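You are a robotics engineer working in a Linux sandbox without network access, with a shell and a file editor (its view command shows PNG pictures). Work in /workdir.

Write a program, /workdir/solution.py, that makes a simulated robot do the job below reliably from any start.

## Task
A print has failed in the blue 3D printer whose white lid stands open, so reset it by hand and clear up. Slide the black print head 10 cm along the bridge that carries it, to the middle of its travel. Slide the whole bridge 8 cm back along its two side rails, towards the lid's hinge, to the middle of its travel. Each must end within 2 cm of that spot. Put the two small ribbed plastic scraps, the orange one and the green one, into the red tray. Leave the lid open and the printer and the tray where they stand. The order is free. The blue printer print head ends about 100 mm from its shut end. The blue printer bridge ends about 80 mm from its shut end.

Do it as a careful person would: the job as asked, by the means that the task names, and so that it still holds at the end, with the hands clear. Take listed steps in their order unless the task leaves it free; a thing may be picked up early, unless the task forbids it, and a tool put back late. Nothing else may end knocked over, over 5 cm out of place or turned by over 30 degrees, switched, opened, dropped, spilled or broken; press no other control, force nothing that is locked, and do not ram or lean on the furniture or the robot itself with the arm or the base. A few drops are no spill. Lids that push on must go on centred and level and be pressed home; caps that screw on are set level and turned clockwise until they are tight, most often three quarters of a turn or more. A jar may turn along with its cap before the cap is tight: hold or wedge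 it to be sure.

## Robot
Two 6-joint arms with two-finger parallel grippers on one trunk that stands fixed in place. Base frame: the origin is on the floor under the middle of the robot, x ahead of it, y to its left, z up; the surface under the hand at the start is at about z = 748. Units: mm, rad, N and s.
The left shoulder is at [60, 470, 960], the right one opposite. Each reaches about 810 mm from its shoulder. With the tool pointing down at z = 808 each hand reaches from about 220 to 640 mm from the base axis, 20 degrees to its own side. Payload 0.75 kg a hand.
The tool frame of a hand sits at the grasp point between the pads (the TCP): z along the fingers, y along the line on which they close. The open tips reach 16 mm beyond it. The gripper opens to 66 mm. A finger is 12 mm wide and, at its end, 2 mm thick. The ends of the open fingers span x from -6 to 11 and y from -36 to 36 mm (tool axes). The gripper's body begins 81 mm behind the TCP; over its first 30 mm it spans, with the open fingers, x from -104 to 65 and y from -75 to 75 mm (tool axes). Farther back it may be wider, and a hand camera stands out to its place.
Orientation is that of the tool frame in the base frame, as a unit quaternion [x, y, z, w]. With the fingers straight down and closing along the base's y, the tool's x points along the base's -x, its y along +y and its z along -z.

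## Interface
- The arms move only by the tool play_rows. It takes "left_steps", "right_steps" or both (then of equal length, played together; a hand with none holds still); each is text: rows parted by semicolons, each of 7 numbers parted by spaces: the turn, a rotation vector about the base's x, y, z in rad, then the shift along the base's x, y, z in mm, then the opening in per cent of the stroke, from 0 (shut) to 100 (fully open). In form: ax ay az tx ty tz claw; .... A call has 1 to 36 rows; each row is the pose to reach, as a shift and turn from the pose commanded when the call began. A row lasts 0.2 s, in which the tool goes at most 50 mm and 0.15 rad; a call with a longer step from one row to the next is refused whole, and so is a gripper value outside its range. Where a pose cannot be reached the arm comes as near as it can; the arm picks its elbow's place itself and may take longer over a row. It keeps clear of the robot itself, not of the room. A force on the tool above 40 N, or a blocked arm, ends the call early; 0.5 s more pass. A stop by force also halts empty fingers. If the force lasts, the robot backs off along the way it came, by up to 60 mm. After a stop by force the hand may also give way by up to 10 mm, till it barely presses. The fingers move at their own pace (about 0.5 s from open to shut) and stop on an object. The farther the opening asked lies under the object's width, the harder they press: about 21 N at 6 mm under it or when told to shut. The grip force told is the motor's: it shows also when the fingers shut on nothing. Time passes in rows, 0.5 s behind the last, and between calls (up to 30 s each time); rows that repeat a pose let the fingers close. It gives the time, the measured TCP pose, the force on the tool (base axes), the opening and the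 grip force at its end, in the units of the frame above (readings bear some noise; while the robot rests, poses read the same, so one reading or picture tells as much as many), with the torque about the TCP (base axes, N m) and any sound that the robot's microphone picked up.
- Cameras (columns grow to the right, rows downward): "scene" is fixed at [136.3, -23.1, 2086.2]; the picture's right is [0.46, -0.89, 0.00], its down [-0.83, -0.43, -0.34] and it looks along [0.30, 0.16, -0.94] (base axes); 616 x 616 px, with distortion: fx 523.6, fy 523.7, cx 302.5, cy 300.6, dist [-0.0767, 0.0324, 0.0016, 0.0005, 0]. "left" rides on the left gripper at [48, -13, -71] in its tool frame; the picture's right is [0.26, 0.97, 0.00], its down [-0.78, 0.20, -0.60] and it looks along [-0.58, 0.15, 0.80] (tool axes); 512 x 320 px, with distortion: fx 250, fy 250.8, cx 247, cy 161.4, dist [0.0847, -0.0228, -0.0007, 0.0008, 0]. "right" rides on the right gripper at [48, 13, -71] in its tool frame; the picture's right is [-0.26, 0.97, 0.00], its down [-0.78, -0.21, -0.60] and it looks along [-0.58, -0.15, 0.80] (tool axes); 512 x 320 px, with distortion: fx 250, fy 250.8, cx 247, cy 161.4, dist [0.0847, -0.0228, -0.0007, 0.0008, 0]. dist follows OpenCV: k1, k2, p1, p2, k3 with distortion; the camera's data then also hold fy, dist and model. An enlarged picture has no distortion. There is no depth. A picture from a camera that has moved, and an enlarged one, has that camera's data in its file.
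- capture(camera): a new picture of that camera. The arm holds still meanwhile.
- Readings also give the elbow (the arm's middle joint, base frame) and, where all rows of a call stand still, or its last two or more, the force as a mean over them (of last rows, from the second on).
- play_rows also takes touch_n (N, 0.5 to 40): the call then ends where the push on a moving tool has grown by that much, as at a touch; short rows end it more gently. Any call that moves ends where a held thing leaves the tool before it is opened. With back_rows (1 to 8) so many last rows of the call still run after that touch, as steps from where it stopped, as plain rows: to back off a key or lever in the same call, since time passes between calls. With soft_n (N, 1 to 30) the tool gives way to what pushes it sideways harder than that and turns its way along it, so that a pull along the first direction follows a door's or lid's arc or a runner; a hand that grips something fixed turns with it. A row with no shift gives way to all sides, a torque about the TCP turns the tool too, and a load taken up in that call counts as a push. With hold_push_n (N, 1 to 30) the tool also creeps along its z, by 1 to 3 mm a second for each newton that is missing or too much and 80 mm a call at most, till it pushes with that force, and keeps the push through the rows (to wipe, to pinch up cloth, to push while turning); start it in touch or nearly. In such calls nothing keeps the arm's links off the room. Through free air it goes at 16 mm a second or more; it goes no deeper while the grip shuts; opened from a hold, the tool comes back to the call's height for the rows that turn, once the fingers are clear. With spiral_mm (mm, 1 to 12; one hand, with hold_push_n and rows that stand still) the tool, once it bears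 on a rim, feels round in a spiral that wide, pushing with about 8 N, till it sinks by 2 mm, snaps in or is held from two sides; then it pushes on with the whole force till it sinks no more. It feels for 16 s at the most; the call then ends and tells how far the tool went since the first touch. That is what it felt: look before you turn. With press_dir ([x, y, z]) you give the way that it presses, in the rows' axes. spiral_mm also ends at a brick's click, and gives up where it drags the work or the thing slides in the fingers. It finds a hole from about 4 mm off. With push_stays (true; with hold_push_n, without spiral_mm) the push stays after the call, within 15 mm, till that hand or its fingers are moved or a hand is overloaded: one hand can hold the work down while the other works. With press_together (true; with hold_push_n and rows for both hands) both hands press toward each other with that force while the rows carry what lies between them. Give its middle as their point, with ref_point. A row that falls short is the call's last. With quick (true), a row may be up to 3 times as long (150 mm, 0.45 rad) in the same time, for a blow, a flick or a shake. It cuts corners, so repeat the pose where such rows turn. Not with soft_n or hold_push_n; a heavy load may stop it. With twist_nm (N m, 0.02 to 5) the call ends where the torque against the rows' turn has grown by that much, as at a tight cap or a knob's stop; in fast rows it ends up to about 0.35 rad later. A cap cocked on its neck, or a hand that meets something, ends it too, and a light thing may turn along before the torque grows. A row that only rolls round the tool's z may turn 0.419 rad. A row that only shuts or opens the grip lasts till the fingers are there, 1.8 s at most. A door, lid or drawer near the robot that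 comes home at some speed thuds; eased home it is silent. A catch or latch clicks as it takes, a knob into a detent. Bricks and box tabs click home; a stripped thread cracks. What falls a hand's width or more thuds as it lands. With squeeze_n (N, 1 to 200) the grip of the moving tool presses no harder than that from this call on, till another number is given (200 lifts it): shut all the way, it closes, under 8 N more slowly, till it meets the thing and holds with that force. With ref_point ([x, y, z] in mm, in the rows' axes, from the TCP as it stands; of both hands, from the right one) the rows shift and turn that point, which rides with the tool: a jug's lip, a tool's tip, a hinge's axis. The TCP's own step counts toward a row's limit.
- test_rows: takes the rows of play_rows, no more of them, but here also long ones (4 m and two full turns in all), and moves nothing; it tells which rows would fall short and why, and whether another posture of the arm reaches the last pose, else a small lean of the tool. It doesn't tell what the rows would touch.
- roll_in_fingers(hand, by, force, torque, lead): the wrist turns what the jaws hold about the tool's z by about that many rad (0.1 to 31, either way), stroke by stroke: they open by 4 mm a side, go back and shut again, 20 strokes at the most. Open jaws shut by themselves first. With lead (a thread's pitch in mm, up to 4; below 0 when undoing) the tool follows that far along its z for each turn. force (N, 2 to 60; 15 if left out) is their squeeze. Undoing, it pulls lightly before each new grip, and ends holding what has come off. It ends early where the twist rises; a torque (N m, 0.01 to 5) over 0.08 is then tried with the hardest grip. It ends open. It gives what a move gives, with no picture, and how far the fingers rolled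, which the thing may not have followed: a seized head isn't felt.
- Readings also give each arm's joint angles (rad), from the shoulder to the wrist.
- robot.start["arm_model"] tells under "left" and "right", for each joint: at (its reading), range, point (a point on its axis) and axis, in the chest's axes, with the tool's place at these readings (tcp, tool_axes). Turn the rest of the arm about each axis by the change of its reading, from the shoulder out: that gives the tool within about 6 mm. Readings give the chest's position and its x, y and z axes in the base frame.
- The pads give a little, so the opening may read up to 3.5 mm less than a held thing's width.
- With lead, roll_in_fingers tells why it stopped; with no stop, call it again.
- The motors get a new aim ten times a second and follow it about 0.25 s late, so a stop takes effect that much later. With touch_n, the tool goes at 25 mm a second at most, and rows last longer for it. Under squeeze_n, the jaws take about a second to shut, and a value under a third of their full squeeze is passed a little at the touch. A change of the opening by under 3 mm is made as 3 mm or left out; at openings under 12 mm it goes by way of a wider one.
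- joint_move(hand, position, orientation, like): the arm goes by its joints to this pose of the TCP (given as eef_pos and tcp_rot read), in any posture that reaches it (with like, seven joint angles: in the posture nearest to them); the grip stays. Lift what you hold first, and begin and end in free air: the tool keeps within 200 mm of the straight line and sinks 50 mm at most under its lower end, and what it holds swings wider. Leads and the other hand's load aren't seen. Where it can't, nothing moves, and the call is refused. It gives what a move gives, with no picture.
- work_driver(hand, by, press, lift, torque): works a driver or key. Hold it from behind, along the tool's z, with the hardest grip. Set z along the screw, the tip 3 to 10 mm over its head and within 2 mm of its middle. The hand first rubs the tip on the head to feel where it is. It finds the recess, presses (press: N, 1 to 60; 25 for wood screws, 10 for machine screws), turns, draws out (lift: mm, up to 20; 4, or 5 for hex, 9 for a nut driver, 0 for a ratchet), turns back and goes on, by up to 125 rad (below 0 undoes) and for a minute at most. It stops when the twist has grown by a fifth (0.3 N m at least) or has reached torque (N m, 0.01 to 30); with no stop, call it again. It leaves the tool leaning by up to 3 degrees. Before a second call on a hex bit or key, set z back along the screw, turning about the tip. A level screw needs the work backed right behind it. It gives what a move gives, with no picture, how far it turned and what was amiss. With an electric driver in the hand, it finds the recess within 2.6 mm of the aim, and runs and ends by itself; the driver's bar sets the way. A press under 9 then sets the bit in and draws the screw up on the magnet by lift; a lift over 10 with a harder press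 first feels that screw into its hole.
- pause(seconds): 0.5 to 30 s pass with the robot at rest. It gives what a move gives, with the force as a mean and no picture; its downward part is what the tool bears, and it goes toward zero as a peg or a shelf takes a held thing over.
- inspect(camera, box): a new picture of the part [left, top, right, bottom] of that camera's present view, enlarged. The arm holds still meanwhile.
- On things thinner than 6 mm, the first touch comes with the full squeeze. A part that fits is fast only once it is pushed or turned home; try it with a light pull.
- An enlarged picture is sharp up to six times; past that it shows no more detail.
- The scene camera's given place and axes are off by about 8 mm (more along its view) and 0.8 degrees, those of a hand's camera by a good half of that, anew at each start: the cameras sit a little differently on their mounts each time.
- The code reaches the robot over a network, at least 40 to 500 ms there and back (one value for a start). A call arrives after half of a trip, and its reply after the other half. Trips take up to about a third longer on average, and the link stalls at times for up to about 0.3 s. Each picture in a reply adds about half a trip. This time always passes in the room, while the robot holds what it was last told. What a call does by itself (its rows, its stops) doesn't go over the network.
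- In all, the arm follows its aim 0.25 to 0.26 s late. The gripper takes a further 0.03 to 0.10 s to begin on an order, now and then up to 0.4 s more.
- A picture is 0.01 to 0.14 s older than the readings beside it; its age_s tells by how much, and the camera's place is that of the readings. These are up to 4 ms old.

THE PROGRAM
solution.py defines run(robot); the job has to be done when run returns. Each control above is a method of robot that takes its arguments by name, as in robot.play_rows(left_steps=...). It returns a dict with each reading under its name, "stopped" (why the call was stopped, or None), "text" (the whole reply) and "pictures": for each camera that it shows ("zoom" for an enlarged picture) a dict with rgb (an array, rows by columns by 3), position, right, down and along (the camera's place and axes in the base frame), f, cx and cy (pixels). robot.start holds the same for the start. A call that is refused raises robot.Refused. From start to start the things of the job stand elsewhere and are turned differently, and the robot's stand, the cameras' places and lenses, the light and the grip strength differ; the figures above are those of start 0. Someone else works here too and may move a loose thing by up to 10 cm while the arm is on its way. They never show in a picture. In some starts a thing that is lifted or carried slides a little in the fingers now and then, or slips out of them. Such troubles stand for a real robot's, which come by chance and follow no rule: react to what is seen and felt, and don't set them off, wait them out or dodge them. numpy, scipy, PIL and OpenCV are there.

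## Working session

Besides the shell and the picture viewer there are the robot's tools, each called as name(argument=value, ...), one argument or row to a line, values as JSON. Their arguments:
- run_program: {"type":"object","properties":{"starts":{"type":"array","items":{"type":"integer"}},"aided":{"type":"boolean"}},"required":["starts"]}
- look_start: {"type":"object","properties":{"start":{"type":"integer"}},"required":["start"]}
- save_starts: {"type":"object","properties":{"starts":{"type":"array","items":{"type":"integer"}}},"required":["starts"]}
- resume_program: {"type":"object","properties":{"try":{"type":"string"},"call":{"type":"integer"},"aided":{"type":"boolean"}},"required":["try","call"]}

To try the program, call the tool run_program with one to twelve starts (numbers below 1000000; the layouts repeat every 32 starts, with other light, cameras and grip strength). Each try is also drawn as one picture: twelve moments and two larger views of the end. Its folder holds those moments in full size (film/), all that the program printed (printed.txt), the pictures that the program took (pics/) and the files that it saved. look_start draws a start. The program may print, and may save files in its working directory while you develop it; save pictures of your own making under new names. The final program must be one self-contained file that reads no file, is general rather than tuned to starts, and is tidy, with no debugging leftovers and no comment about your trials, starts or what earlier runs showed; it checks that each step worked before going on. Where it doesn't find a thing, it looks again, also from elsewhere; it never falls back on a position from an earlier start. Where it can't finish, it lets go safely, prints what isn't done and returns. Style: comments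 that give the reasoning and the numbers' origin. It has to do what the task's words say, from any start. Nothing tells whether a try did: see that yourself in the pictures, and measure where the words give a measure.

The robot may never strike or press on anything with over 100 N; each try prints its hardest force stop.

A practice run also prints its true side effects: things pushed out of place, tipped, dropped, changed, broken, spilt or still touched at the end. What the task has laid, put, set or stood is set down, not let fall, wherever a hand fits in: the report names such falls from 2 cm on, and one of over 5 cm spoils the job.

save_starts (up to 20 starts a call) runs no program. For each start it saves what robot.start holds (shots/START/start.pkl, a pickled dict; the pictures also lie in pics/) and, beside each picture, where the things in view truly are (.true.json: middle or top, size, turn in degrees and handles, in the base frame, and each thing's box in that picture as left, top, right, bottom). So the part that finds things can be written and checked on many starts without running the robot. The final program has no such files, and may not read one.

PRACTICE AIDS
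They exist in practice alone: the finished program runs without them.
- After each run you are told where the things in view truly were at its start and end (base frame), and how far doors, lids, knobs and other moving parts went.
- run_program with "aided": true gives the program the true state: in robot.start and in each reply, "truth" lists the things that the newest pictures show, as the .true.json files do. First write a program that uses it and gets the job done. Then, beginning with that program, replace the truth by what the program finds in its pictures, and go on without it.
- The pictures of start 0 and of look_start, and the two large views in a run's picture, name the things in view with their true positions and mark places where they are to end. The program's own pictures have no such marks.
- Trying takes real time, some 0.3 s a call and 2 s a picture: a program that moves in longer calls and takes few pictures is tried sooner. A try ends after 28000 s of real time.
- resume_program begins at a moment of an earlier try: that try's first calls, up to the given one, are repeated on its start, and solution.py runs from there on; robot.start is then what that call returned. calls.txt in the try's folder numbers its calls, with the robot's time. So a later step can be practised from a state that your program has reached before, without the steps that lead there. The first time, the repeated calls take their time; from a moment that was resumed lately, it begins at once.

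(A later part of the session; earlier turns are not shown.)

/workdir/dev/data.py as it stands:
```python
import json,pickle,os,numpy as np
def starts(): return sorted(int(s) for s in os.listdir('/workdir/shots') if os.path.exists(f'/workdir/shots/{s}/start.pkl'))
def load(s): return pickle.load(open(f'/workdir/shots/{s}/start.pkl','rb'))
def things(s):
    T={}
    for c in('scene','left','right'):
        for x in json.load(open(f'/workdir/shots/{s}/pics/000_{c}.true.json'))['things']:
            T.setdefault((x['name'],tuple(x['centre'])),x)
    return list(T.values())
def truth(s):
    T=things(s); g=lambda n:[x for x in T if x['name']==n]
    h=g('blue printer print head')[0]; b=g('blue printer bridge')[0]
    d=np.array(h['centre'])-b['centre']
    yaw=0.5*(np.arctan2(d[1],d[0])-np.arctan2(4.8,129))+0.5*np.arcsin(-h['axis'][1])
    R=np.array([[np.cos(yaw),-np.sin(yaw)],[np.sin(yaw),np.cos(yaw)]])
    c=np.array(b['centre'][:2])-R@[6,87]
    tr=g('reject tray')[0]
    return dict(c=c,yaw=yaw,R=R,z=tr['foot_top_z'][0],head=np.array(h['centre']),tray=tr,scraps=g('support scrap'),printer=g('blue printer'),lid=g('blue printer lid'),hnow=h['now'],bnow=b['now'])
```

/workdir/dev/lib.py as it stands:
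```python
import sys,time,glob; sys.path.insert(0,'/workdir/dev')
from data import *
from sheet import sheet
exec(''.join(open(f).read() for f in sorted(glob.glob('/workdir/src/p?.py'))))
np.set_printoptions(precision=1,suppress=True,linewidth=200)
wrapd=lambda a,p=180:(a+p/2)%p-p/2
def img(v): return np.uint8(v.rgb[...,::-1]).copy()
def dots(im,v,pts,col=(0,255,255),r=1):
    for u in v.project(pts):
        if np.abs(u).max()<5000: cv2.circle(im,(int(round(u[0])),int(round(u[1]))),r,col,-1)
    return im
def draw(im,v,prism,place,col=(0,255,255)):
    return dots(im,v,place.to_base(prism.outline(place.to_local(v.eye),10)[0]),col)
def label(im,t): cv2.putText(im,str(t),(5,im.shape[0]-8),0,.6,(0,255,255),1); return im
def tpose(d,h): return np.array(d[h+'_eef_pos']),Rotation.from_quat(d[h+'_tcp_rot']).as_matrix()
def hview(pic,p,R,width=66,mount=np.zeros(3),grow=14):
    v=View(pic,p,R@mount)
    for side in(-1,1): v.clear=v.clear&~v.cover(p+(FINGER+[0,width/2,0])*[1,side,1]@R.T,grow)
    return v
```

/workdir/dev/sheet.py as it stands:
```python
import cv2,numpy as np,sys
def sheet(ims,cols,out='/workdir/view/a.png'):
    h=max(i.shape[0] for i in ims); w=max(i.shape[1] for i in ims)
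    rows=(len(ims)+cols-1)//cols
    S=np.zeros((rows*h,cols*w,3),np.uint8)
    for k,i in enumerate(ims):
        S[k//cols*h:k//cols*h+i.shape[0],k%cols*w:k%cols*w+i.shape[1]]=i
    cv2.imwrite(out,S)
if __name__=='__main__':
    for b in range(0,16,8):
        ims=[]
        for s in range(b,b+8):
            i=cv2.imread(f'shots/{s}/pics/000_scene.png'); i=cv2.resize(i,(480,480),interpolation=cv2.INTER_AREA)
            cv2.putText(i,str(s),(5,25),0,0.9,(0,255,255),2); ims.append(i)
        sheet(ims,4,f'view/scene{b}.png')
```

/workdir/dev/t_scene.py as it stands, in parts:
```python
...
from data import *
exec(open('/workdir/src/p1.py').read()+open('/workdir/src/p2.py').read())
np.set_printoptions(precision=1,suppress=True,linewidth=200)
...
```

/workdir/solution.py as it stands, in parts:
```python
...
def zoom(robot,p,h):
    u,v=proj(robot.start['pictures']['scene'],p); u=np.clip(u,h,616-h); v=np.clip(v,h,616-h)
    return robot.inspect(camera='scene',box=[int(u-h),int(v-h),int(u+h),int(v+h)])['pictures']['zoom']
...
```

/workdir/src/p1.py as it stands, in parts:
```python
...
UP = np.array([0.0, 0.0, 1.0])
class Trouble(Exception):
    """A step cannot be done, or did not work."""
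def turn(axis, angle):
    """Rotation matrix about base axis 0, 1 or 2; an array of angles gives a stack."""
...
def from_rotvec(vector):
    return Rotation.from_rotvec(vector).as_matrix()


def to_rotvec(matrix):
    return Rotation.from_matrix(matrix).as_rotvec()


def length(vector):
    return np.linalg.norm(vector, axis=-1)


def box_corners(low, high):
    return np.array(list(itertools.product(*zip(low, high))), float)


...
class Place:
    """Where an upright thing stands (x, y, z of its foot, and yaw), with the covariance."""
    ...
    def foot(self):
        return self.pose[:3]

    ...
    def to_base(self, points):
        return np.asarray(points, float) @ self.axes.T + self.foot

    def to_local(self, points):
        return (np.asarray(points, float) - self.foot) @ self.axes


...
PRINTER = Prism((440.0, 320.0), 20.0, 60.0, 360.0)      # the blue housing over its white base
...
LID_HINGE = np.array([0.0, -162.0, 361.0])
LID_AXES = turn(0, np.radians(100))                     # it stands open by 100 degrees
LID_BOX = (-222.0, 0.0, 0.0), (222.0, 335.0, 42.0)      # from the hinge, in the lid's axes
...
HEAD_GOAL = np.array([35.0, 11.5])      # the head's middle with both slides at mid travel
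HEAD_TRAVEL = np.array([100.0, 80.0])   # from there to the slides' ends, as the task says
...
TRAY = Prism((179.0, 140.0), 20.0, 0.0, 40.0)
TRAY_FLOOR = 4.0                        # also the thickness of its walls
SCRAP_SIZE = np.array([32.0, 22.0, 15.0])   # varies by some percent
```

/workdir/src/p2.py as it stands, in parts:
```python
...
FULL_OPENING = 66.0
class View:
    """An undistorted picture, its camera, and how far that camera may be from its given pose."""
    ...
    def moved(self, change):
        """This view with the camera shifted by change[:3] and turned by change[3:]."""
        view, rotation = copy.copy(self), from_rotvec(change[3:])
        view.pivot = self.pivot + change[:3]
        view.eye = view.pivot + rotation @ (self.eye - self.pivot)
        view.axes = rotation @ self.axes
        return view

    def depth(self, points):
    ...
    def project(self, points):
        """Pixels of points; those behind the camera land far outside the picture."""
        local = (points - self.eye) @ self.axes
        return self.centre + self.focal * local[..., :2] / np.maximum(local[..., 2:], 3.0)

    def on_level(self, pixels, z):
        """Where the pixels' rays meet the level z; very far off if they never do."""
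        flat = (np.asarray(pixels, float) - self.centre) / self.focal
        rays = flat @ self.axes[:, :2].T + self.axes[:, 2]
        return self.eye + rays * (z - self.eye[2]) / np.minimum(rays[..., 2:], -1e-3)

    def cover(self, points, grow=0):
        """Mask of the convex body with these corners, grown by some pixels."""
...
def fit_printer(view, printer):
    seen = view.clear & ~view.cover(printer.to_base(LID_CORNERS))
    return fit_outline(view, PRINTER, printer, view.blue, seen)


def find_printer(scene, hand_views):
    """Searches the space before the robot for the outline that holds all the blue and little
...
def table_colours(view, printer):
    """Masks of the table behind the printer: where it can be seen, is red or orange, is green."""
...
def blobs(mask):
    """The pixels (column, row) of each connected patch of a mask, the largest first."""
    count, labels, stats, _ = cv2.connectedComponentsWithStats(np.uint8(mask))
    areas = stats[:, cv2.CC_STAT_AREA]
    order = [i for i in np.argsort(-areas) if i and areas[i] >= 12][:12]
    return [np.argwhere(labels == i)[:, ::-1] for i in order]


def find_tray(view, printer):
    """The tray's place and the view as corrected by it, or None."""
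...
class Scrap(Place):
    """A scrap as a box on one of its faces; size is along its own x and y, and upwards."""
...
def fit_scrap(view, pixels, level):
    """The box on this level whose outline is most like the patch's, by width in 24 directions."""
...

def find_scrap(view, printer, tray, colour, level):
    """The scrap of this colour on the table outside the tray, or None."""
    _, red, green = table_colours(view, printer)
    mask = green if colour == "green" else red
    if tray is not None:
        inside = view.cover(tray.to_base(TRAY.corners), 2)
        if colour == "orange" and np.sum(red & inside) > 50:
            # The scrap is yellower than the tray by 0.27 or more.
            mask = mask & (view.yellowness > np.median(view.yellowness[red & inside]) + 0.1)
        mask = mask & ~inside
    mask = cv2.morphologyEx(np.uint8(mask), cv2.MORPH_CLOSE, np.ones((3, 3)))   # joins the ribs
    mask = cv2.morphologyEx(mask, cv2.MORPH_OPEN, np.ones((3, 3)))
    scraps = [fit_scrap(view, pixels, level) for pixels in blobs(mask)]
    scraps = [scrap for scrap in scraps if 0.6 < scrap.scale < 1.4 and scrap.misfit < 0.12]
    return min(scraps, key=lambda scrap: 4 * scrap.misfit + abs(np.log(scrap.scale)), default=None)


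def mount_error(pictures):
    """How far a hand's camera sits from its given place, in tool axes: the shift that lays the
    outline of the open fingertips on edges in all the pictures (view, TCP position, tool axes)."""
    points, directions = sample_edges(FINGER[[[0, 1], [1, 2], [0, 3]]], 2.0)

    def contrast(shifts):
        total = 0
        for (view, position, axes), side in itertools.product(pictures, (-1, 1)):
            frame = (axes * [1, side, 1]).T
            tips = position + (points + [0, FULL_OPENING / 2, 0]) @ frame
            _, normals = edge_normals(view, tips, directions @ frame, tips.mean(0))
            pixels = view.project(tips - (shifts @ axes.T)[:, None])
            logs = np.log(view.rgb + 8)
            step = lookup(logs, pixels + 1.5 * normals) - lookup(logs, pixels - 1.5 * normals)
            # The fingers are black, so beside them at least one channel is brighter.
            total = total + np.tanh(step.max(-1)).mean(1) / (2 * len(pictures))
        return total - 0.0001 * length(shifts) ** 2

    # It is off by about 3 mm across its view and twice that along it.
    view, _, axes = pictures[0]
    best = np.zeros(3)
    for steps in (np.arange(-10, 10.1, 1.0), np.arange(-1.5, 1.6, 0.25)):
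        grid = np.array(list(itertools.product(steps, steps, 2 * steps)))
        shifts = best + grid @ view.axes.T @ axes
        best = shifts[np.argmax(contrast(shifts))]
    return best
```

```bash
cd /workdir && cat > src/p3.py <<'E'


# ---------------------------------------------------------------------------------------------
# Moving

# Link lengths and the upper arm's kink, from the robot's arm model. The joint ranges are cut so
# that neither elbow nor wrist gets straight, and the arm does not fold onto itself.
UPPER_ARM, FOREARM, HAND, KINK = 305.9, 300.0, 199.7, 0.1956
JOINT_LOW = np.array([-2.2, -1.1, KINK + 0.34, -2.9, 0.2, -2.9])
JOINT_HIGH = np.array([2.2, 1.2, 2.65, 2.9, 2.17, 2.9])
FOLDED = np.array([-0.7, 1.9, 0.0, 1.94])       # joints 2 to 5 with the hand drawn in

# The arm as balls. Finger and hand: x, y, z in tool axes and radius. Forearm: share and radius.
FINGER_BALLS = np.array([[3, 1, 12, 5], [2, 4, 0, 8], [2, 8, -17, 14],
                         [-10, 15, -45, 17], [14, 15, -45, 17]], float)
HAND_BALLS = np.array([[0, y, -87, 23] for y in (-58, -30, 0, 30, 58)]
                      + [[52, 14, -80, 15], [-65, 0, -115, 30], [-95, 0, -115, 30]]
                      + [[0, 0, -120, 35], [0, 0, -160, 35], [0, 0, -200, 40]], float)
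FOREARM_BALLS = np.array([[0, 52], [0.2, 30], [0.35, 26], [0.5, 26], [0.7, 45], [0.85, 35]])


def tool_axes(heading, tilt, lean=0.0, roll=0.0):
    """Fingers down, tilted towards the heading, leant to its side, rolled about themselves."""
    return turn(2, heading) @ turn(0, lean) @ turn(1, np.pi - np.asarray(tilt)) @ turn(2, roll)


class Room:
    """Boxes to keep clear of, each with the berth that it should be given."""

    def __init__(self):
        self.boxes, self.berths = [], []

    def add(self, low, high, berth, origin=np.zeros(3), axes=np.eye(3)):
        low, high = np.array(low, float), np.array(high, float)
        self.boxes.append((origin + axes @ (low + high) / 2, axes, (high - low) / 2))
        self.berths.append(berth)

    def freedom(self, centres, radii):
        """How far each set of balls is from each box, in berths; negative where they meet."""
        gaps = []
        for middle, axes, half in self.boxes:
            beyond = np.abs((centres - middle) @ axes) - half
            gap = length(np.maximum(beyond, 0)) + np.minimum(beyond.max(-1), 0) - radii
            gaps.append(gap.min(-1))
        return np.stack(gaps, -1) / self.berths


def crowding(freedom):
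    return np.sum(np.maximum(0, 1 - freedom) ** 3, -1)


class ArmModel:
    """Kinematics and shape of one arm. Postures are six joint angles; the methods take stacks."""

    def __init__(self, hand):
        self.hand, self.side = hand, 1.0 if hand == "left" else -1.0
        self.shoulder = np.array([60.0, 470.0 * self.side, 960.0])

    def forward(self, posture):
        """Elbow, wrist, TCP and tool axes."""
        q = np.moveaxis(posture, -1, 0)
        elbow = self.shoulder + UPPER_ARM * (turn(2, q[0]) @ turn(1, q[1] + KINK))[..., 2]
        forearm = turn(2, q[0]) @ turn(1, q[1] + q[2])
        wrist = elbow + FOREARM * forearm[..., 2]
        axes = forearm @ turn(2, q[3]) @ turn(1, q[4]) @ turn(2, q[5])
        return elbow, wrist, wrist + HAND * axes[..., 2], axes

    def inverse(self, position, axes):
        """The elbow-up posture for a pose, and its least angle to spare in any joint's range."""
        wrist = position - HAND * axes[..., 2] - self.shoulder
        cosine = (length(wrist) ** 2 - UPPER_ARM ** 2 - FOREARM ** 2) / (2 * UPPER_ARM * FOREARM)
        bend = np.arccos(np.clip(cosine, -1, 1))
        swing = np.arctan2(wrist[..., 1], wrist[..., 0])
        slope = (np.arctan2(length(wrist[..., :2]), wrist[..., 2])
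                 - np.arctan2(FOREARM * np.sin(bend), UPPER_ARM + FOREARM * np.cos(bend)))
        rest = turn(1, -slope - bend) @ turn(2, -swing) @ axes
        posture = np.stack([swing, slope - KINK, bend + KINK,
                            np.arctan2(rest[..., 1, 2], rest[..., 0, 2]),
                            np.arccos(np.clip(rest[..., 2, 2], -1, 1)),
                            np.arctan2(rest[..., 2, 1], -rest[..., 2, 0])], -1)
        return posture, np.minimum(posture - JOINT_LOW, JOINT_HIGH - posture).min(-1)

    def balls(self, posture, opening):
        elbow, wrist, position, axes = self.forward(posture)
        finger = FINGER_BALLS + [0, opening / 2, 0, 0]
        hand = np.vstack([finger, finger * [1, -1, 1, 1], HAND_BALLS * [1, -self.side, 1, 1]])
        centres = [position[..., None, :] + hand[:, :3] @ np.swapaxes(axes, -1, -2),
                   elbow[..., None, :] + FOREARM_BALLS[:, :1] * (wrist - elbow)[..., None, :]]
        return np.concatenate(centres, -2), np.r_[hand[:, 3], FOREARM_BALLS[:, 1]]

    def strain(self, room, positions, axes, opening):
        """A cost for each pose: 0 at ease, near 1 at the end of a joint's range or of the room,
        infinite beyond."""
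        postures, spare = self.inverse(positions, axes)
        costs = np.where(spare > 0, np.maximum(0, 1 - spare / 0.3) ** 2, np.inf)
        freedom = room.freedom(*self.balls(postures[spare > 0], opening))
        costs[spare > 0] += np.where(freedom.min(-1) > 0, 2 * crowding(freedom), np.inf)
        return costs

    def straight(self, start, position, axes):
        """Postures along the straight way to a pose, or None if the joints cannot follow it."""
        _, _, here, here_axes = self.forward(start)
        shares = np.linspace(0, 1, 300)[:, None]
        postures, spare = self.inverse(
            here + shares * (position - here),
            from_rotvec(shares * to_rotvec(axes @ here_axes.T)) @ here_axes)
        smooth = np.abs(np.diff(postures, axis=0)).max() < 0.05
        return postures if smooth and spare.min() > min(spare[0], 0) - 0.08 else None

    def plan(self, room, start, position, axes, opening):
        """Postures along a short way to a pose that keeps its distance. Where the straight way
        does not, three postures in between are improved by random trials."""
        def string(corners, count):
            shares = np.linspace(0, 4, 4 * count + 1)
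            return np.maximum(0, 1 - np.abs(shares[:, None] - np.arange(5))) @ corners

        def cost(corners):
            postures = string(corners, 10)
            centres, radii = self.balls(postures, opening)
            steps = (length(np.diff(centres, axis=-3)).mean(-1)
                     + 50 * length(np.diff(postures, axis=-2)))
            crowded = crowding(room.freedom(centres, radii))
            return np.sum(steps * (1 + 15 * (crowded[..., 1:] + crowded[..., :-1])), -1)

        def keeps_off(postures, berths):
            """A way may come as near to a thing as its own ends must."""
            freedom = room.freedom(*self.balls(postures, opening))
            return np.all(freedom > np.minimum(berths, freedom[[0, -1]].min(0) - 0.1))

        goal, spare = self.inverse(position, axes)
        if spare < -0.08:
            raise Trouble(f"the {self.hand} arm does not reach that far")
        postures = self.straight(start, position, axes)
        if postures is not None and keeps_off(postures, 0.7):
            return postures
        random = np.random.default_rng(0)
        direct = np.linspace(start, goal, 5)
        folded = direct[[0, 0, 2, 4, 4]]
        folded[1:4, 1:5] = FOLDED
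        for boldness in (0.3, 0.6, 1.0):
            ways = []
            for corners in (direct, folded):
                for spread in np.geomspace(boldness, 0.03, 20):
                    tries = np.repeat(corners[None], 24, 0)
                    nudges = random.normal(0, spread, (23, 3, 6)) * (random.random((23, 3, 6)) < 0.4)
                    tries[1:, 1:4] = np.clip(tries[1:, 1:4] + nudges, JOINT_LOW, JOINT_HIGH)
                    corners = tries[np.argmin(cost(tries))]
                if keeps_off(string(corners, 60), 0.25):
                    ways.append(corners)
            if ways:
                return string(min(ways, key=cost), 150)
        raise Trouble(f"the {self.hand} arm has no free way")


class Arm(ArmModel):
    """Drives one arm. Each joint trails its command by an angle that depends on the way it last
    turned. These lags are learnt from the readings and added to the commands."""

    def __init__(self, robot, hand):
        super().__init__(hand)
        self.robot = robot
        self.read(robot.start)
        self.aim, self.claw = self.posture, 100.0
        self.lags = np.zeros((2, 6))            # turning backwards, turning forwards
        self.mount, self.finger_pictures = np.zeros(3), []

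    def read(self, reply):
        # The third of the seven readings is always 0, and the left arm mirrors the right.
        angles = np.delete(reply[f"{self.hand}_joint angles"], 2)
        self.posture = angles * [-self.side, 1, 1, -self.side, 1, -self.side]
        self.position = np.array(reply[f"{self.hand}_eef_pos"])
        self.axes = Rotation.from_quat(reply[f"{self.hand}_tcp_rot"]).as_matrix()
        self.width = reply[f"{self.hand}_grip_width"]

    def play(self, aims):
        """Sends postures as rows, so few to a call that it turns by less than half a turn."""
        for part in np.array_split(aims, np.ceil(len(aims) / 22)):
            _, _, positions, axes = self.forward(np.vstack([self.aim, part]))
            rows = np.c_[to_rotvec(axes[1:] @ axes[0].T), positions[1:] - positions[0],
                         np.full(len(part), self.claw)]
            steps = "; ".join(" ".join(f"{value:.4f}" for value in row) for row in rows)
            lead = self.aim - self.posture
            reply = self.robot.play_rows(**{f"{self.hand}_steps": steps})
            self.read(reply)
            if reply["stopped"]:
                self.aim = self.posture + lead      # a stop moves the command as far as the tool
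                raise Trouble(reply["stopped"])
            self.aim = part[-1]

    def follow(self, postures, pace, free=True):
        """Goes along closely spaced postures at pace mm a row. Only free moves tell the lags."""
        joints, lead = np.arange(6), self.aim - postures[0]
        aims = [self.aim]
        for posture, change in zip(postures[1:], np.diff(postures, axis=0)):
            way = np.intp(change > 0)
            lead = lead + np.clip(self.lags[way, joints] - lead, -4 * abs(change), 4 * abs(change))
            aims.append(posture + lead)
        _, _, positions, axes = self.forward(np.array(aims))
        turns = length(to_rotvec(axes[1:] @ np.swapaxes(axes[:-1], 1, 2)))
        rows = np.cumsum(np.r_[0, np.maximum(length(np.diff(positions, axis=0)) / pace,
                                             turns / 0.13)])
        marks = np.linspace(0, rows[-1], int(rows[-1]) + 2)[1:]
        self.play(np.column_stack([np.interp(marks, rows, joint) for joint in np.transpose(aims)]))
        if free:
            self.lags[way, joints] += np.clip(postures[-1] - self.posture, -0.04, 0.04)

    def move(self, position, axes, pace=12.0, free=True):
        postures = self.straight(self.posture, position, axes)
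        if postures is None:
            raise Trouble(f"the {self.hand} arm cannot go straight there")
        self.follow(postures, pace, free)

    def settle(self, position, axes, tolerance):
        """Moves straight to a pose in free air, again while the reading falls short of it."""
        for _ in range(3):
            if length(position - self.position) > tolerance:
                self.move(position, axes)

    def travel(self, room, position, axes, tolerance=15.0, pace=30.0):
        self.follow(self.plan(room, self.posture, position, axes, self.width), pace)
        self.settle(position, axes, tolerance)

    def grip(self, opening):
        self.claw = float(np.clip(100 * opening / FULL_OPENING, 0, 100))
        self.play(np.array([self.aim] * 2))

    def view(self, picture):
        """The hand's picture with its camera's true place, and the fingers masked out."""
        if self.width > FULL_OPENING - 1:
            self.finger_pictures.append((View(picture, self.position), self.position, self.axes))
            self.mount = mount_error(self.finger_pictures[-6:])
        view = View(picture, self.position, self.axes @ self.mount)
        for side in (-1, 1):
            finger = (FINGER + [0, self.width / 2, 0]) * [1, side, 1]
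            view.clear &= ~view.cover(self.position + finger @ self.axes.T, 6)
        return view

    def look(self):
        return self.view(self.robot.capture(camera=self.hand)["pictures"][self.hand])
E
cat > dev/wrap.py <<'E'


# ---- dev recorder (never part of the final file)
import pickle as _pk, time as _tm, traceback as _tb
np.set_printoptions(precision=1, suppress=True, linewidth=200)
_LOG = []; _TRUTH = {}
_run = run
class _Spy:
    def __init__(s, r): s.r = r; s.start = r.start; s.Refused = r.Refused; s.last = r.start; s.n = 0; s.np = 0; s.note(r.start)
    def note(s, rep):
        for x in rep.get('truth') or []:
            if 'now' in x: _TRUTH[x['name']] = x['now']
    def play_rows(s, **k):
        s.n += 1; s.last = rep = s.r.play_rows(**k); return rep
    def _pic(s, rep, name, cam):
        s.n += 1; s.note(rep)
        _LOG.append(dict(cam=cam, pic=rep['pictures'][name], truth=rep.get('truth'), read={k: v for k, v in s.last.items() if k not in ('pictures', 'truth')}, by=[f.name for f in _tb.extract_stack()[-7:-2]]))
        print(f'  #{s.n} pic{len(_LOG)-1} {cam}', [(k[13:], v) for k, v in _TRUTH.items() if k[13:16] in ('pri', 'bri', 'lif')] if cam == 'left' else '')
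        return rep
    def capture(s, camera): return s._pic(s.r.capture(camera=camera), camera, camera)
    def inspect(s, camera, box): return s._pic(s.r.inspect(camera=camera, box=box), 'zoom', camera)
_follow = Arm.follow
def _f(self, postures, pace, free=True):
    try: _follow(self, postures, pace, free)
    finally:
        p = self.forward(postures[-1])[2]; r = self.robot.last
        print(f'  #{self.robot.n} {self.hand[0]} {_tb.extract_stack()[-3].name[:9]:9s} to', p.round(0), 'err', self.position - p, 'way', ''.join('+' if c > 0 else '-' for c in postures[-1] - postures[-2]),
              'lead', np.int32(1000 * (self.aim - self.posture)), 'F %.0f' % length(np.array(r[self.hand + '_force'])), 'w', self.width, 'bend %.2f' % (self.posture[2] - KINK))
Arm.follow = _f
def run(robot):
    spy = _Spy(robot); t = _tm.process_time()
    try: _run(spy)
    except Exception: print(_tb.format_exc())
    print('calls', spy.n, 'pics', len(_LOG), 't', spy.last['t'], 'cpu %.0f' % (_tm.process_time() - t))
    _pk.dump((robot.start, _LOG), open('log.pkl', 'wb'))
    print(' ' * 3000)
E
cat > build.sh <<'E'
#!/bin/bash
cd /workdir
if [ "$1" = final ]; then cat src/p?.py | grep -v '#DEV$' > solution.py; else cat src/p?.py dev/wrap.py $1 > solution.py; fi
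python -m py_compile solution.py && wc -l solution.py
E
chmod +x build.sh
```

```text
(no output)
```

```bash
cd /workdir && python - <<'E'
import re
s=open('src/p2.py').read()
s=s.replace('''        view.axes = rotation @ self.axes
        return view
''','''        view.axes, view.change = rotation @ self.axes, change
        return view
''')
a=s.index('def find_scrap'); b=s.index('def mount_error')
s=s[:a]+'''def in_tray(tray, point):
    return tray is not None and bool(np.all(np.abs(tray.to_local(point)[:2]) < TRAY.half))


def find_scrap(view, printer, tray, colour):
    """The scrap of this colour on the table or in the tray, or None."""
    _, red, green = table_colours(view, printer)
    mask = green if colour == "green" else red
    if tray is not None and colour == "orange":
        tray_pixels = red & view.cover(tray.to_base(TRAY.corners))
        if tray_pixels.sum() > 300:
            # The scrap is yellower than the tray by 0.27 or more.
            mask = mask & (view.yellowness > np.percentile(view.yellowness[tray_pixels], 30) + 0.17)
    mask = cv2.morphologyEx(np.uint8(mask), cv2.MORPH_CLOSE, np.ones((3, 3)))   # joins the ribs
    mask = cv2.morphologyEx(mask, cv2.MORPH_OPEN, np.ones((3, 3)))
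    scraps = []
    for pixels in blobs(mask):
        inside = in_tray(tray, view.on_level(pixels.mean(0), printer.foot[2] + 12))
        scrap = fit_scrap(view, pixels, printer.foot[2] + inside * TRAY_FLOOR)
        if 0.6 < scrap.scale < 1.4 and scrap.misfit < 0.12:
            scraps.append(scrap)
    return min(scraps, key=lambda scrap: 4 * scrap.misfit + abs(np.log(scrap.scale)), default=None)


'''+s[b:]
open('src/p2.py','w').write(s)
s=open('src/p1.py').read()
s=s.replace('''def box_corners(low, high):
    return np.array(list(itertools.product(*zip(low, high))), float)
''','''def grid(*values):
    """Every combination of the given values, one to a row."""
    return np.array(list(itertools.product(*values)), float)


def box_corners(low, high):
    return grid(*zip(low, high))
''')
open('src/p1.py','w').write(s)
E
cat > src/p4.py <<'E'


# ---------------------------------------------------------------------------------------------
# The job

COLOURS = ("orange", "green")
PINCH = np.array([3.0, 0.0, 9.0])   # a scrap's middle in tool axes, with the tips on the table
CARRY_HEIGHT = 54.0                 # just over the tray's rim, so that a slip is a short fall


class Job:
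    def __init__(self, robot):
        self.robot = robot
        self.left, self.right = self.arms = [Arm(robot, "left"), Arm(robot, "right")]
        self.scene, self.scene_error = View(robot.start["pictures"]["scene"]), np.zeros(6)
        self.printer, self.tray, self.scraps = None, None, {}

    def room(self, without=None):
        """All that is known to be in the way, but for the scrap that is being handled."""
        room, printer, tray = Room(), self.printer, self.tray
        room.add((-300, -620, 0), (175, 620, 840), 45)                      # the robot's beam
        for arm in self.arms:
            room.add((-65, -65, -200), (65, 65, 55), 45, arm.shoulder)
        # The table is set 8 mm low, as fingertips may touch it.
        room.add((0, -2000, 0), (2000, 2000, printer.foot[2] - 8), 30)
        room.add((*-PRINTER.half, 0), (*PRINTER.half, PRINTER.high), 50, printer.foot, printer.axes)
        room.add(*LID_BOX, 60, printer.to_base(LID_HINGE), printer.axes @ LID_AXES)
        if tray is not None:
            for axis, side in itertools.product((0, 1), (-1, 1)):
                wall = np.array([[*-TRAY.half, 0], [*TRAY.half, TRAY.high]])
                wall[:, axis] = np.sort(side * (TRAY.half[axis] - np.array([0, TRAY_FLOOR])))
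                room.add(*wall, 14, tray.foot, tray.axes)
        for colour, scrap in self.scraps.items():
            if colour != without:
                room.add(scrap.size * [-0.5, -0.5, 0], scrap.size * [0.5, 0.5, 1], 25,
                         scrap.foot, scrap.axes)
        return room

    def park(self, arm):
        """Draws the hand in, turned away from the printer."""
        posture = np.array([-1.2 if arm is self.left else 0.0, *FOLDED, 0.0])
        _, _, position, axes = arm.forward(posture)
        if length(position - arm.position) > 130:
            arm.travel(self.room(), position, axes, tolerance=60)

    # The printer

    def locate_printer(self):
        hand_views = [arm.view(self.robot.start["pictures"][arm.hand]) for arm in self.arms]
        fit = fit_printer(self.scene, find_printer(self.scene, hand_views))
        if fit is None:
            raise Trouble("the printer is not in view")
        self.printer = fit[0]
        print('printer', self.printer.pose * [1, 1, 1, 57.3])  #DEV
        for spot, tilt in (((-270, 60, 520), 15), ((-170, 50, 500), 15)):
            self.left.travel(self.room(), self.printer.to_base(spot),
                             tool_axes(self.printer.yaw, np.radians(tilt)))
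            self.look_at_printer()

    def look_at_printer(self):
        fit = fit_printer(self.left.look(), self.printer)
        if fit is None:
            print('no fit')  #DEV
            return np.zeros(6)
        self.printer, view = fit
        print('printer', self.printer.pose * [1, 1, 1, 57.3], 'cam', view.change * np.repeat([1, 57.3], 3), 'mount', self.left.mount)  #DEV
        return view.change

    def gantry_pose(self, spot, least_tilt):
        """The most upright grip from above, across the bridge, that the left arm reaches."""
        tilt, skew = np.radians(grid(np.arange(least_tilt, 59, 2), (0, -5, -10, 5))).T
        axes = tool_axes(self.printer.yaw + skew, tilt)
        position = self.printer.to_base(spot)
        _, spare = self.left.inverse(position + 15 * UP, axes)
        costs = tilt + abs(skew) + 3 * np.maximum(0, 0.25 - spare)
        best = np.argmin(costs)
        print('gantry', np.degrees([tilt[best], skew[best]]), 'spare %.2f' % spare[best])  #DEV
        return costs[best], position, axes[best]

    def slide(self, spot, least_tilt, opening, shifts):
        arm = self.left
        _, position, axes = self.gantry_pose(spot, least_tilt)
        above = 15 * UP - 40 * axes[:, 2]
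        arm.travel(self.room(), position + above, axes, tolerance=5)
        for _ in range(3):
            error = self.look_at_printer()
            position = self.printer.to_base(spot) - error[:3]
            if length(position + above - arm.position) < 10:
                break
            arm.settle(position + above, axes, 4)
        arm.grip(opening)
        arm.settle(position, axes, 4)
        arm.look()  #DEV
        arm.grip(0)
        print('width', arm.width)  #DEV
        start = arm.position
        for shift in shifts:
            goal = start + self.printer.axes @ [*shift, 0]
            arm.move(goal, axes, pace=8, free=False)
        arm.move(goal + (goal - arm.position) * [1, 1, 0], axes, pace=8, free=False)
        arm.look()  #DEV
        moved = (arm.position - start) @ self.printer.axes
        print('moved', moved)  #DEV
        end = arm.position
        arm.grip(opening)
        arm.settle(end + above, axes, 10)
        arm.grip(FULL_OPENING)
        return moved[:2]

    def reset_printer(self):
        head = HEAD_GOAL + HEAD_TRAVEL
        stop = min((HEAD_GOAL[1], 55.0), key=lambda y: self.gantry_pose((head[0] - 11, y, 340), 40)[0] + y / 500)
        head = head + self.slide((-30, head[1] - 3, 340), 30, 58, [(0, stop - head[1])]) * [0, 1]
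        self.look_at_printer()
        miss = HEAD_GOAL - head
        head = head + self.slide((head[0] - 11, head[1] - 1, 340), 40, 66, [miss * [1, 0], miss])
        print('head', head)  #DEV
        self.look_at_printer()
        self.left.travel(self.room(), self.printer.to_base((-20, 30, 440)), tool_axes(self.printer.yaw, np.radians(25)))
        self.look_at_printer()

    # The scraps

    def align_scene(self):
        """Learns the scene camera's error from the printer, which the hand has seen closely."""
        fit = fit_printer(self.enlarge(PRINTER.corners), self.printer)
        if fit is not None:
            self.scene_error = fit[1].change

    def enlarge(self, corners):
        """A new scene picture of just these points of the printer's frame."""
        pixels = self.scene.project(self.printer.to_base(corners))
        limit = np.array(self.scene.clear.shape[::-1])
        half = min(np.ptp(pixels, axis=0).max() / 2 + 15, limit.min() / 2)
        middle = np.clip((pixels.min(0) + pixels.max(0)) / 2, half, limit - half)
        box = [int(value) for value in (*(middle - half), *(middle + half))]
        picture = self.robot.inspect(camera="scene", box=box)["pictures"]["zoom"]
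        return View(picture).moved(self.scene_error)

    def note(self, view):
        """Takes the places of the tray and the scraps from a view, as far as it shows them."""
        fit = find_tray(view, self.printer)
        if fit is not None:
            self.tray, view = fit
            print('tray', self.tray.pose * [1, 1, 1, 57.3])  #DEV
        for colour in COLOURS:
            scrap = find_scrap(view, self.printer, self.tray, colour)
            if scrap is not None:
                self.scraps[colour] = scrap
                print(colour, scrap.pose * [1, 1, 1, 57.3], scrap.size, 'scale %.2f misfit %.3f' % (scrap.scale, scrap.misfit))  #DEV

    def look_down_at(self, spot):
        """A picture of a spot on the table by the hand that gets there best."""
        offers = []
        for arm in self.arms:
            heading, tilt, distance = grid(np.arange(-1.0, 1.1, 0.25), (0, 0.2, 0.4, 0.6, 0.8),
                                           (150, 220, 300)).T
            axes = tool_axes(arm.heading(spot) + heading, tilt)
            positions = spot - distance[:, None] * (axes @ [-0.15, 0, 1])
            costs = arm.strain(self.room(), positions, axes, FULL_OPENING) + tilt - distance / 400
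            best = np.argmin(costs)
            offers.append((costs[best], arm, positions[best], axes[best]))
        _, arm, position, axes = min(offers, key=lambda offer: offer[0])
        self.take_turn(arm)
        arm.travel(self.room(), position, axes, tolerance=30)
        return arm.look()

    def take_turn(self, arm):
        self.park(self.right if arm is self.left else self.left)

    def search(self, colour):
        """Finds the tray and a scrap anew: with the scene camera, or else with the hands'."""
        last = self.scraps.pop(colour, None)
        for arm in self.arms:
            self.park(arm)
        self.note(self.enlarge(box_corners((-300, -680, 0), (260, -180, 40))))
        spots = [thing.foot for thing in (last, self.tray) if thing is not None]
        spots.extend(self.printer.to_base(grid((-170, 0), (-280, -430, -600), [0])))
        while self.tray is None or colour not in self.scraps:
            if not spots:
                raise Trouble(f"the tray or the {colour} scrap is not to be found")
            self.note(self.look_down_at(spots.pop(0)))
        return self.scraps[colour]

    def best_grasp(self, arm, colour, like, loyalty):
        """Cost and pose of the best grip on two sides of a scrap, preferably like given axes."""
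        scrap, room = self.scraps[colour], self.room(colour)
        side, skew, tilt, lean = np.radians(grid(range(0, 360, 90), (-15, 0, 15),
                                                 range(-30, 56, 5), (-16, -8, 0, 8, 16))).T
        axes = tool_axes(scrap.yaw + side + skew, tilt, lean)
        positions = scrap.foot + 8 * UP - axes @ PINCH
        offsets = [-distance * axes[..., 2] for distance in (0, 25, 50, 120)] + [CARRY_HEIGHT * UP]
        costs = (np.mean([arm.strain(room, positions + offset, axes, FULL_OPENING)
                          for offset in offsets], 0)
                 + 2 * abs(skew) + 8 * lean ** 2 + 0.3 * tilt ** 2 + 0.1 * abs(np.sin(side))
                 + loyalty * length(to_rotvec(axes @ like.T)))
        best = np.argmin(costs)
        print('grasp', arm.hand, 'cost %.2f' % costs[best], np.degrees([side[best], skew[best], tilt[best], lean[best]]))  #DEV
        return costs[best], positions[best], axes[best]

    def best_release(self, arm, colour, spots, spot_costs, hold=None):
        """Cost and pose for setting a scrap down on one of the spots, and the gap left under it
        where the tray's rim stops the hand. hold is the scrap's axes in the tool's."""
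        size, room = self.scraps[colour].size, self.room(colour)
        index, heading, tilt, roll = grid(range(len(spots)), np.arange(-0.9, 1.0, 0.3),
                                          (0, 0.2, 0.4, 0.55, 0.7, 0.85, 1.0),
                                          np.arange(-1.5, 1.6, 0.5)).T
        index = np.intp(index)
        axes = tool_axes(arm.heading(spots[index]) + heading, tilt, roll=roll)
        upright = np.tile(UP, (len(axes), 1)) if hold is None else (axes @ hold)[:, 2]
        lowest = spots[index] + np.outer(abs(upright) @ size / 2, UP) - axes @ PINCH
        above = lowest + (CARRY_HEIGHT - TRAY_FLOOR) * UP
        fixed = (spot_costs[index] + arm.strain(room, above, axes, 36) + 0.3 * tilt ** 2
                 + 0.05 * abs(roll) + 2 * (1 - upright[:, 2]))
        best = np.inf, lowest[0], axes[0], 0.0
        for gap in range(0, 37, 6):
            worth = np.flatnonzero(fixed + gap / 12 < best[0])
            costs = (fixed[worth] + gap / 12
                     + arm.strain(room, lowest[worth] + gap * UP, axes[worth], 36))
            if len(worth) and costs.min() < best[0]:
                i = worth[np.argmin(costs)]
                best = costs.min(), lowest[i] + gap * UP, axes[i], gap
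        if np.isfinite(best[0]): print('release', arm.hand, 'cost %.2f' % best[0], 'gap', best[3], self.tray.to_local(spots[index[i]])[:2], np.degrees([heading[i], tilt[i], roll[i], np.arccos(min(1, upright[i, 2]))]), 'bend %.2f' % (arm.inverse(best[1], best[2])[0][2] - KINK), room.freedom(*arm.balls(arm.inverse(best[1], best[2])[0], 36))[3:] * room.berths[3:])  #DEV
        return best

    def tray_spots(self):
        """Spots on the tray's floor, and a cost for being near its walls."""
        spots = grid(np.linspace(-60, 60, 7), np.linspace(-40, 40, 5), [TRAY_FLOOR])
        to_wall = TRAY.half - np.abs(spots[:, :2])
        return self.tray.to_base(spots), np.sum((np.maximum(0, 55 - to_wall) / 50) ** 2, 1)

    def relay_spots(self, taker, colour):
        """Spots on the table, clear of its edge and the cord, and their cost for the taker."""
        spots = self.printer.to_base(grid(range(-190, 1, 45), range(-700, -319, 40), [0]))
        axes = tool_axes(taker.heading(spots), 0.25)
        return spots, (taker.strain(self.room(colour), spots + 17 * UP, axes, 2 * FULL_OPENING)
                       + length(spots - taker.shoulder) / 200)

    def pick(self, arm, colour, like):
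        """Goes to a scrap by the hand's camera, grips and lifts it. Gives its axes in the tool's."""
        arm.grip(FULL_OPENING)
        cost, position, axes = self.best_grasp(arm, colour, like, 0.3)
        for distance in (120, 50, 50, 50, 50):
            arm.travel(self.room(colour), position - distance * axes[:, 2], axes, distance / 8)
            scrap = find_scrap(arm.look(), self.printer, self.tray, colour)
            if scrap is None:
                raise Trouble(f"the {colour} scrap is no longer there")
            print(colour, scrap.pose * [1, 1, 1, 57.3], scrap.size, 'scale %.2f misfit %.3f' % (scrap.scale, scrap.misfit), 'mount', arm.mount)  #DEV
            self.scraps[colour] = scrap
            cost, position, axes = self.best_grasp(arm, colour, axes, 1.0)
            if np.isinf(cost):
                raise Trouble(f"the {colour} scrap is out of this hand's reach")
            if (length(position - 50 * axes[:, 2] - arm.position) < 14
                    and length(to_rotvec(axes @ arm.axes.T)) < 0.25):
                break
        else:
            raise Trouble(f"the hand does not get over the {colour} scrap")
        arm.lower(position, axes)
        arm.look()  #DEV
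        arm.grip(0)
        hold = axes.T @ scrap.axes
        self.check_hold(arm)
        arm.settle(arm.position + CARRY_HEIGHT * UP, axes, 5)
        self.check_hold(arm)
        return hold

    @staticmethod
    def check_hold(arm):
        if not SCRAP_SIZE.min() - 6 < arm.width < SCRAP_SIZE.max() + 10:
            raise Trouble("the scrap is not in the fingers")

    def set_down(self, arm, colour, spots, hold):
        cost, position, axes, gap = self.best_release(arm, colour, *spots, hold)
        if np.isinf(cost):
            raise Trouble("there is no place for the scrap within reach")
        above = position + (CARRY_HEIGHT - TRAY_FLOOR - gap) * UP
        arm.travel(self.room(colour), above, axes, 5, pace=20)
        self.check_hold(arm)
        arm.look()  #DEV
        if gap:
            arm.settle(position, axes, 4)
        else:
            arm.lower(position, axes)
        arm.look()  #DEV
        arm.grip(arm.width + 16)
        arm.settle(above, axes, 12)
        arm.grip(FULL_OPENING)
        arm.travel(self.room(), above - 50 * axes[:, 2], axes)
        self.note(arm.look())

    def move_scrap(self, colour):
        """Takes a scrap to the tray, or to where the arm that reaches the tray can take it."""
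        plans = []
        releases = {arm: self.best_release(arm, colour, *self.tray_spots()) for arm in self.arms}
        for arm in self.arms:
            grasp_cost = self.best_grasp(arm, colour, releases[arm][2], 0.0)[0]
            plans.extend((grasp_cost + releases[taker][0] + 2.5 * (taker is not arm), arm, taker)
                         for taker in self.arms)
        cost, arm, taker = min(plans, key=lambda plan: plan[0])
        if np.isinf(cost):
            raise Trouble(f"the tray or the {colour} scrap is out of reach")
        self.take_turn(arm)
        hold = self.pick(arm, colour, releases[arm][2])
        spots = self.tray_spots() if taker is arm else self.relay_spots(taker, colour)
        self.set_down(arm, colour, spots, hold)

    def clear_up(self, colour):
        for _ in range(5):
            if in_tray(self.tray, self.search(colour).foot):
                return
            try:
                self.move_scrap(colour)
            except Trouble as trouble:
                print(f"Trying again: {trouble}")
                self.let_go()
        raise Trouble("it did not get there")

    def let_go(self):
        for arm in self.arms:
            if arm.claw < 100:
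                arm.grip(FULL_OPENING)
            if self.room().freedom(*arm.balls(arm.posture, arm.width)).min() < 0.4:
                arm.settle(arm.position + 35 * UP - 30 * arm.axes[:, 2], arm.axes, 12)


def run(robot):
    job = Job(robot)
    job.locate_printer()
    try:
        job.reset_printer()
    except Trouble as trouble:
        print(trouble)
        job.let_go()
    job.park(job.left)
    job.align_scene()
    for colour in COLOURS:
        try:
            job.clear_up(colour)
        except Trouble as trouble:
            print(trouble)
E
python - <<'E'
s=open('/workdir/src/p3.py').read()
s=s.replace('''    def forward(self, posture):''','''    def heading(self, points):
        offsets = points - self.shoulder
        return np.arctan2(offsets[..., 1], offsets[..., 0])

    def forward(self, posture):''')
s=s.replace('''    def grip(self, opening):''','''    def lower(self, position, axes):
        """Goes down to a pose and on until the hand stands on something. The arm is so soft
        that a step too many presses with a few newtons only."""
        self.move(position - 2 * UP, axes, pace=8, free=False)
        for _ in range(4):
            height = self.position[2]
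            self.move(np.array([*position[:2], height - 8]), axes, pace=4, free=False)
            if height - self.position[2] < 4:
                return
        raise Trouble("the hand meets nothing under it")

    def grip(self, opening):''')
open('/workdir/src/p3.py','w').write(s)
E
cat > dev/t_plan.py <<'E'
from lib import *
class Rb: pass
for s in (map(int,sys.argv[1:]) if sys.argv[1:] else range(32)):
    t=truth(s); r=Rb(); r.start=load(s); j=Job(r)
    j.printer=Place([*t['c'],t['z'],t['yaw']]); j.tray=Place([*t['tray']['centre'][:2],t['z'],np.radians(t['tray']['yaw'])])
    j.scraps={c:Scrap([*x['centre'][:2],t['z'],np.radians(x['yaw'])],SCRAP_SIZE,1,0) for c,x in zip(COLOURS,t['scraps'])}
    print('==',s); t0=time.time()
    rel={a:j.best_release(a,'orange',*j.tray_spots()) for a in j.arms}
    a=min(j.arms,key=lambda a:rel[a][0])
    for c in COLOURS: j.best_grasp(a,c,rel[a][2],0.3)
E
cd dev && python t_plan.py 4 6 7 8 11 12 13 14 17 18 23 26 27 29 31 0 | cut -c1-170
```

```text
== 4
release left cost 3.58 gap 24 [40. 20.] [51.6 48.7  0.   0. ] bend 0.72 [36.5 32.8 37.9 65.  11.1 77.1  5.9 57.8]
grasp left cost 0.41 [ 0.  0. 20.  0.]
grasp left cost 0.45 [90.  0. 25.  0.]
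== 6
release left cost 2.91 gap 24 [-40.  20.] [17.2 40.1  0.   0. ] bend 0.76 [ 36.2  42.6  35.5   8.  100.8  68.3  10.  177. ]
grasp left cost 0.34 [ 0.  0. 25.  0.]
grasp left cost 0.49 [180.   0.  35.   0.]
== 7
release left cost 3.49 gap 30 [-40. -20.] [17.2 48.7  0.   0. ] bend 0.68 [ 42.5  38.   68.5  11.8 110.   10.1  59.8  49.7]
release right cost 1.15 gap 6 [20.  0.] [-0.  40.1  0.   0. ] bend 0.79 [ 18.2 250.4 270.4  47.7  17.9   8.4  58.9 127.3]
grasp right cost 0.35 [180.   0.  20.   0.]
grasp right cost 0.52 [ 0.  0. 30.  0.]
== 8
release left cost 3.99 gap 30 [-40. -20.] [51.6 48.7  0.   0. ] bend 0.55 [ 42.5  37.7  52.   10.5 107.6   9.9  64.1 100.3]
grasp left cost 0.47 [270.   0.  25.   0.]
grasp left cost 0.78 [90.  0. 45.  0.]
== 11
release left cost 2.94 gap 18 [-40.   0.] [34.4 40.1  0.   0. ] bend 0.72 [ 30.2  31.7  34.4   6.8 112.8  14.8  33.3  39.9]
grasp left cost 0.33 [ 0.  0. 20.  0.]
grasp left cost 0.40 [90.  0. 35.  0.]
== 12
release left cost 2.72 gap 18 [-20.  20.] [34.4 40.1  0.   0. ] bend 0.76 [30.2 27.2 39.1 29.4 52.5 76.   6.7 66.8]
release right cost 4.96 gap 36 [-60.  40.] [-0.  48.7  0.   0. ] bend 0.61 [ 48.5 235.2 246.6   6.8 123.9  88.2   8.4  52.7]
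grasp left cost 0.43 [270.   0.  25.   0.]
grasp left cost 0.43 [ 0.  0. 30.  0.]
== 13
release left cost 1.83 gap 12 [40.  0.] [17.2 31.5  0.   0. ] bend 0.68 [ 23.9  36.5  53.9 113.1   6.8  16.1  31.6  98. ]
release right cost 3.55 gap 30 [40. 20.] [-0.  48.7  0.   0. ] bend 0.64 [ 42.5 224.2 241.  105.1   9.7  66.3  10.2  60.1]
grasp left cost 0.39 [270.   0.  20.   0.]
grasp left cost inf [  0. -15. -30. -16.]
== 14
release left cost 2.66 gap 24 [-40.  20.] [51.6 40.1  0.   0. ] bend 1.05 [36.2 36.6 34.2  8.9 89.  74.5 12.7 74. ]
release right cost 3.01 gap 24 [-40.  20.] [-0.  40.1  0.   0. ] bend 0.65 [ 36.2 170.4 194.4   9.7 107.9  61.7   8.3  57.3]
grasp left cost 0.82 [90.  0. 30. -8.]
grasp left cost 2.28 [270. -15.  35.   8.]
== 17
release left cost 1.92 gap 12 [20.  0.] [51.6 40.1  0.   0. ] bend 0.86 [ 24.2  32.   37.3  95.4   7.8  27.3  14.7 157.8]
release right cost 2.25 gap 12 [-0. 20.] [ -0.   40.1 -28.6   0. ] bend 0.62 [ 18.3 150.  195.9  61.2  14.6  72.8   8.6 126.7]
grasp left cost 0.31 [ 0.  0. 20.  0.]
grasp left cost inf [  0. -15. -30. -16.]
== 18
release left cost 2.33 gap 12 [-20.  -0.] [34.4 40.1  0.   0. ] bend 0.83 [ 24.2  21.9  34.1   9.1  96.7  16.8  24.5 119.3]
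release right cost 1.51 gap 12 [  0. -20.] [-17.2  40.1 -28.6   0. ] bend 0.78 [ 18.3 200.1 229.4  12.9  63.   11.8  69.5  83.3]
grasp right cost 0.77 [180.   0.  40.   0.]
grasp right cost 0.50 [180.   0.  15.   0.]
== 23
release left cost 2.81 gap 6 [20. 20.] [ 34.4  40.1 -28.6   0. ] bend 0.61 [12.3 32.4 36.4 95.8 14.5 11.7 17.3 83.5]
release right cost 3.29 gap 24 [40.  0.] [-0.  48.7  0.   0. ] bend 0.69 [ 36.5 255.  269.7 112.5   6.7  34.9  13.3 124.9]
grasp left cost 0.42 [ 0.  0. 20.  0.]
grasp left cost 0.36 [ 0.  0. 30.  0.]
== 26
release left cost 2.59 gap 6 [20. -0.] [34.4 40.1  0.   0. ] bend 0.64 [ 18.2  43.   35.5  43.9  22.5   5.5  56.9 141.3]
grasp left cost 0.39 [180.   0.  15.   0.]
grasp left cost 0.49 [90.  0. 30.  0.]
== 27
release left cost 3.86 gap 30 [ 40. -20.] [34.4 48.7  0.   0. ] bend 0.60 [ 42.5  38.1  51.3 114.6  12.1  11.7  52.2  65.9]
release right cost 1.32 gap 6 [ 20. -20.] [-0.  40.1 28.6  0. ] bend 0.82 [ 12.3 237.2 296.3  93.6  13.6  19.6  11.8  79.6]
grasp right cost 0.47 [0. 0. 5. 0.]
grasp right cost 0.42 [270.   0.  20.   0.]
== 29
release left cost 4.09 gap 36 [ 20. -40.] [34.4 57.3  0.   0. ] bend 0.97 [ 47.4  33.7  37.9  59.7  32.7   8.6  97.3 133.9]
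grasp left cost 0.52 [270.   0.  25.   0.]
grasp left cost inf [  0. -15. -30. -16.]
== 31
release left cost 3.70 gap 30 [40. 20.] [34.4 48.7  0.   0. ] bend 0.98 [ 42.5  28.6  28.4 108.3  10.9  62.8   9.9  42.9]
grasp left cost 0.42 [ 0.  0. 25.  0.]
grasp left cost 0.46 [90.  0. 30.  0.]
== 0
release left cost 3.24 gap 30 [40. 20.] [34.4 48.7  0.   0. ] bend 0.78 [ 42.5  36.2  53.3  97.7   9.9  70.9  12.4 131.1]
release right cost 0.63 gap 0 [-20.   0.] [-17.2  31.5   0.    0. ] bend 0.88 [ 11.9 226.8 271.4  13.6  53.8  57.2  10.4  65.6]
grasp right cost 0.43 [180.   0.  10.   0.]
grasp right cost 0.42 [180.   0.  10.   0.]
```

```bash
cd /workdir && ./build.sh
```

```text
1085 solution.py
```

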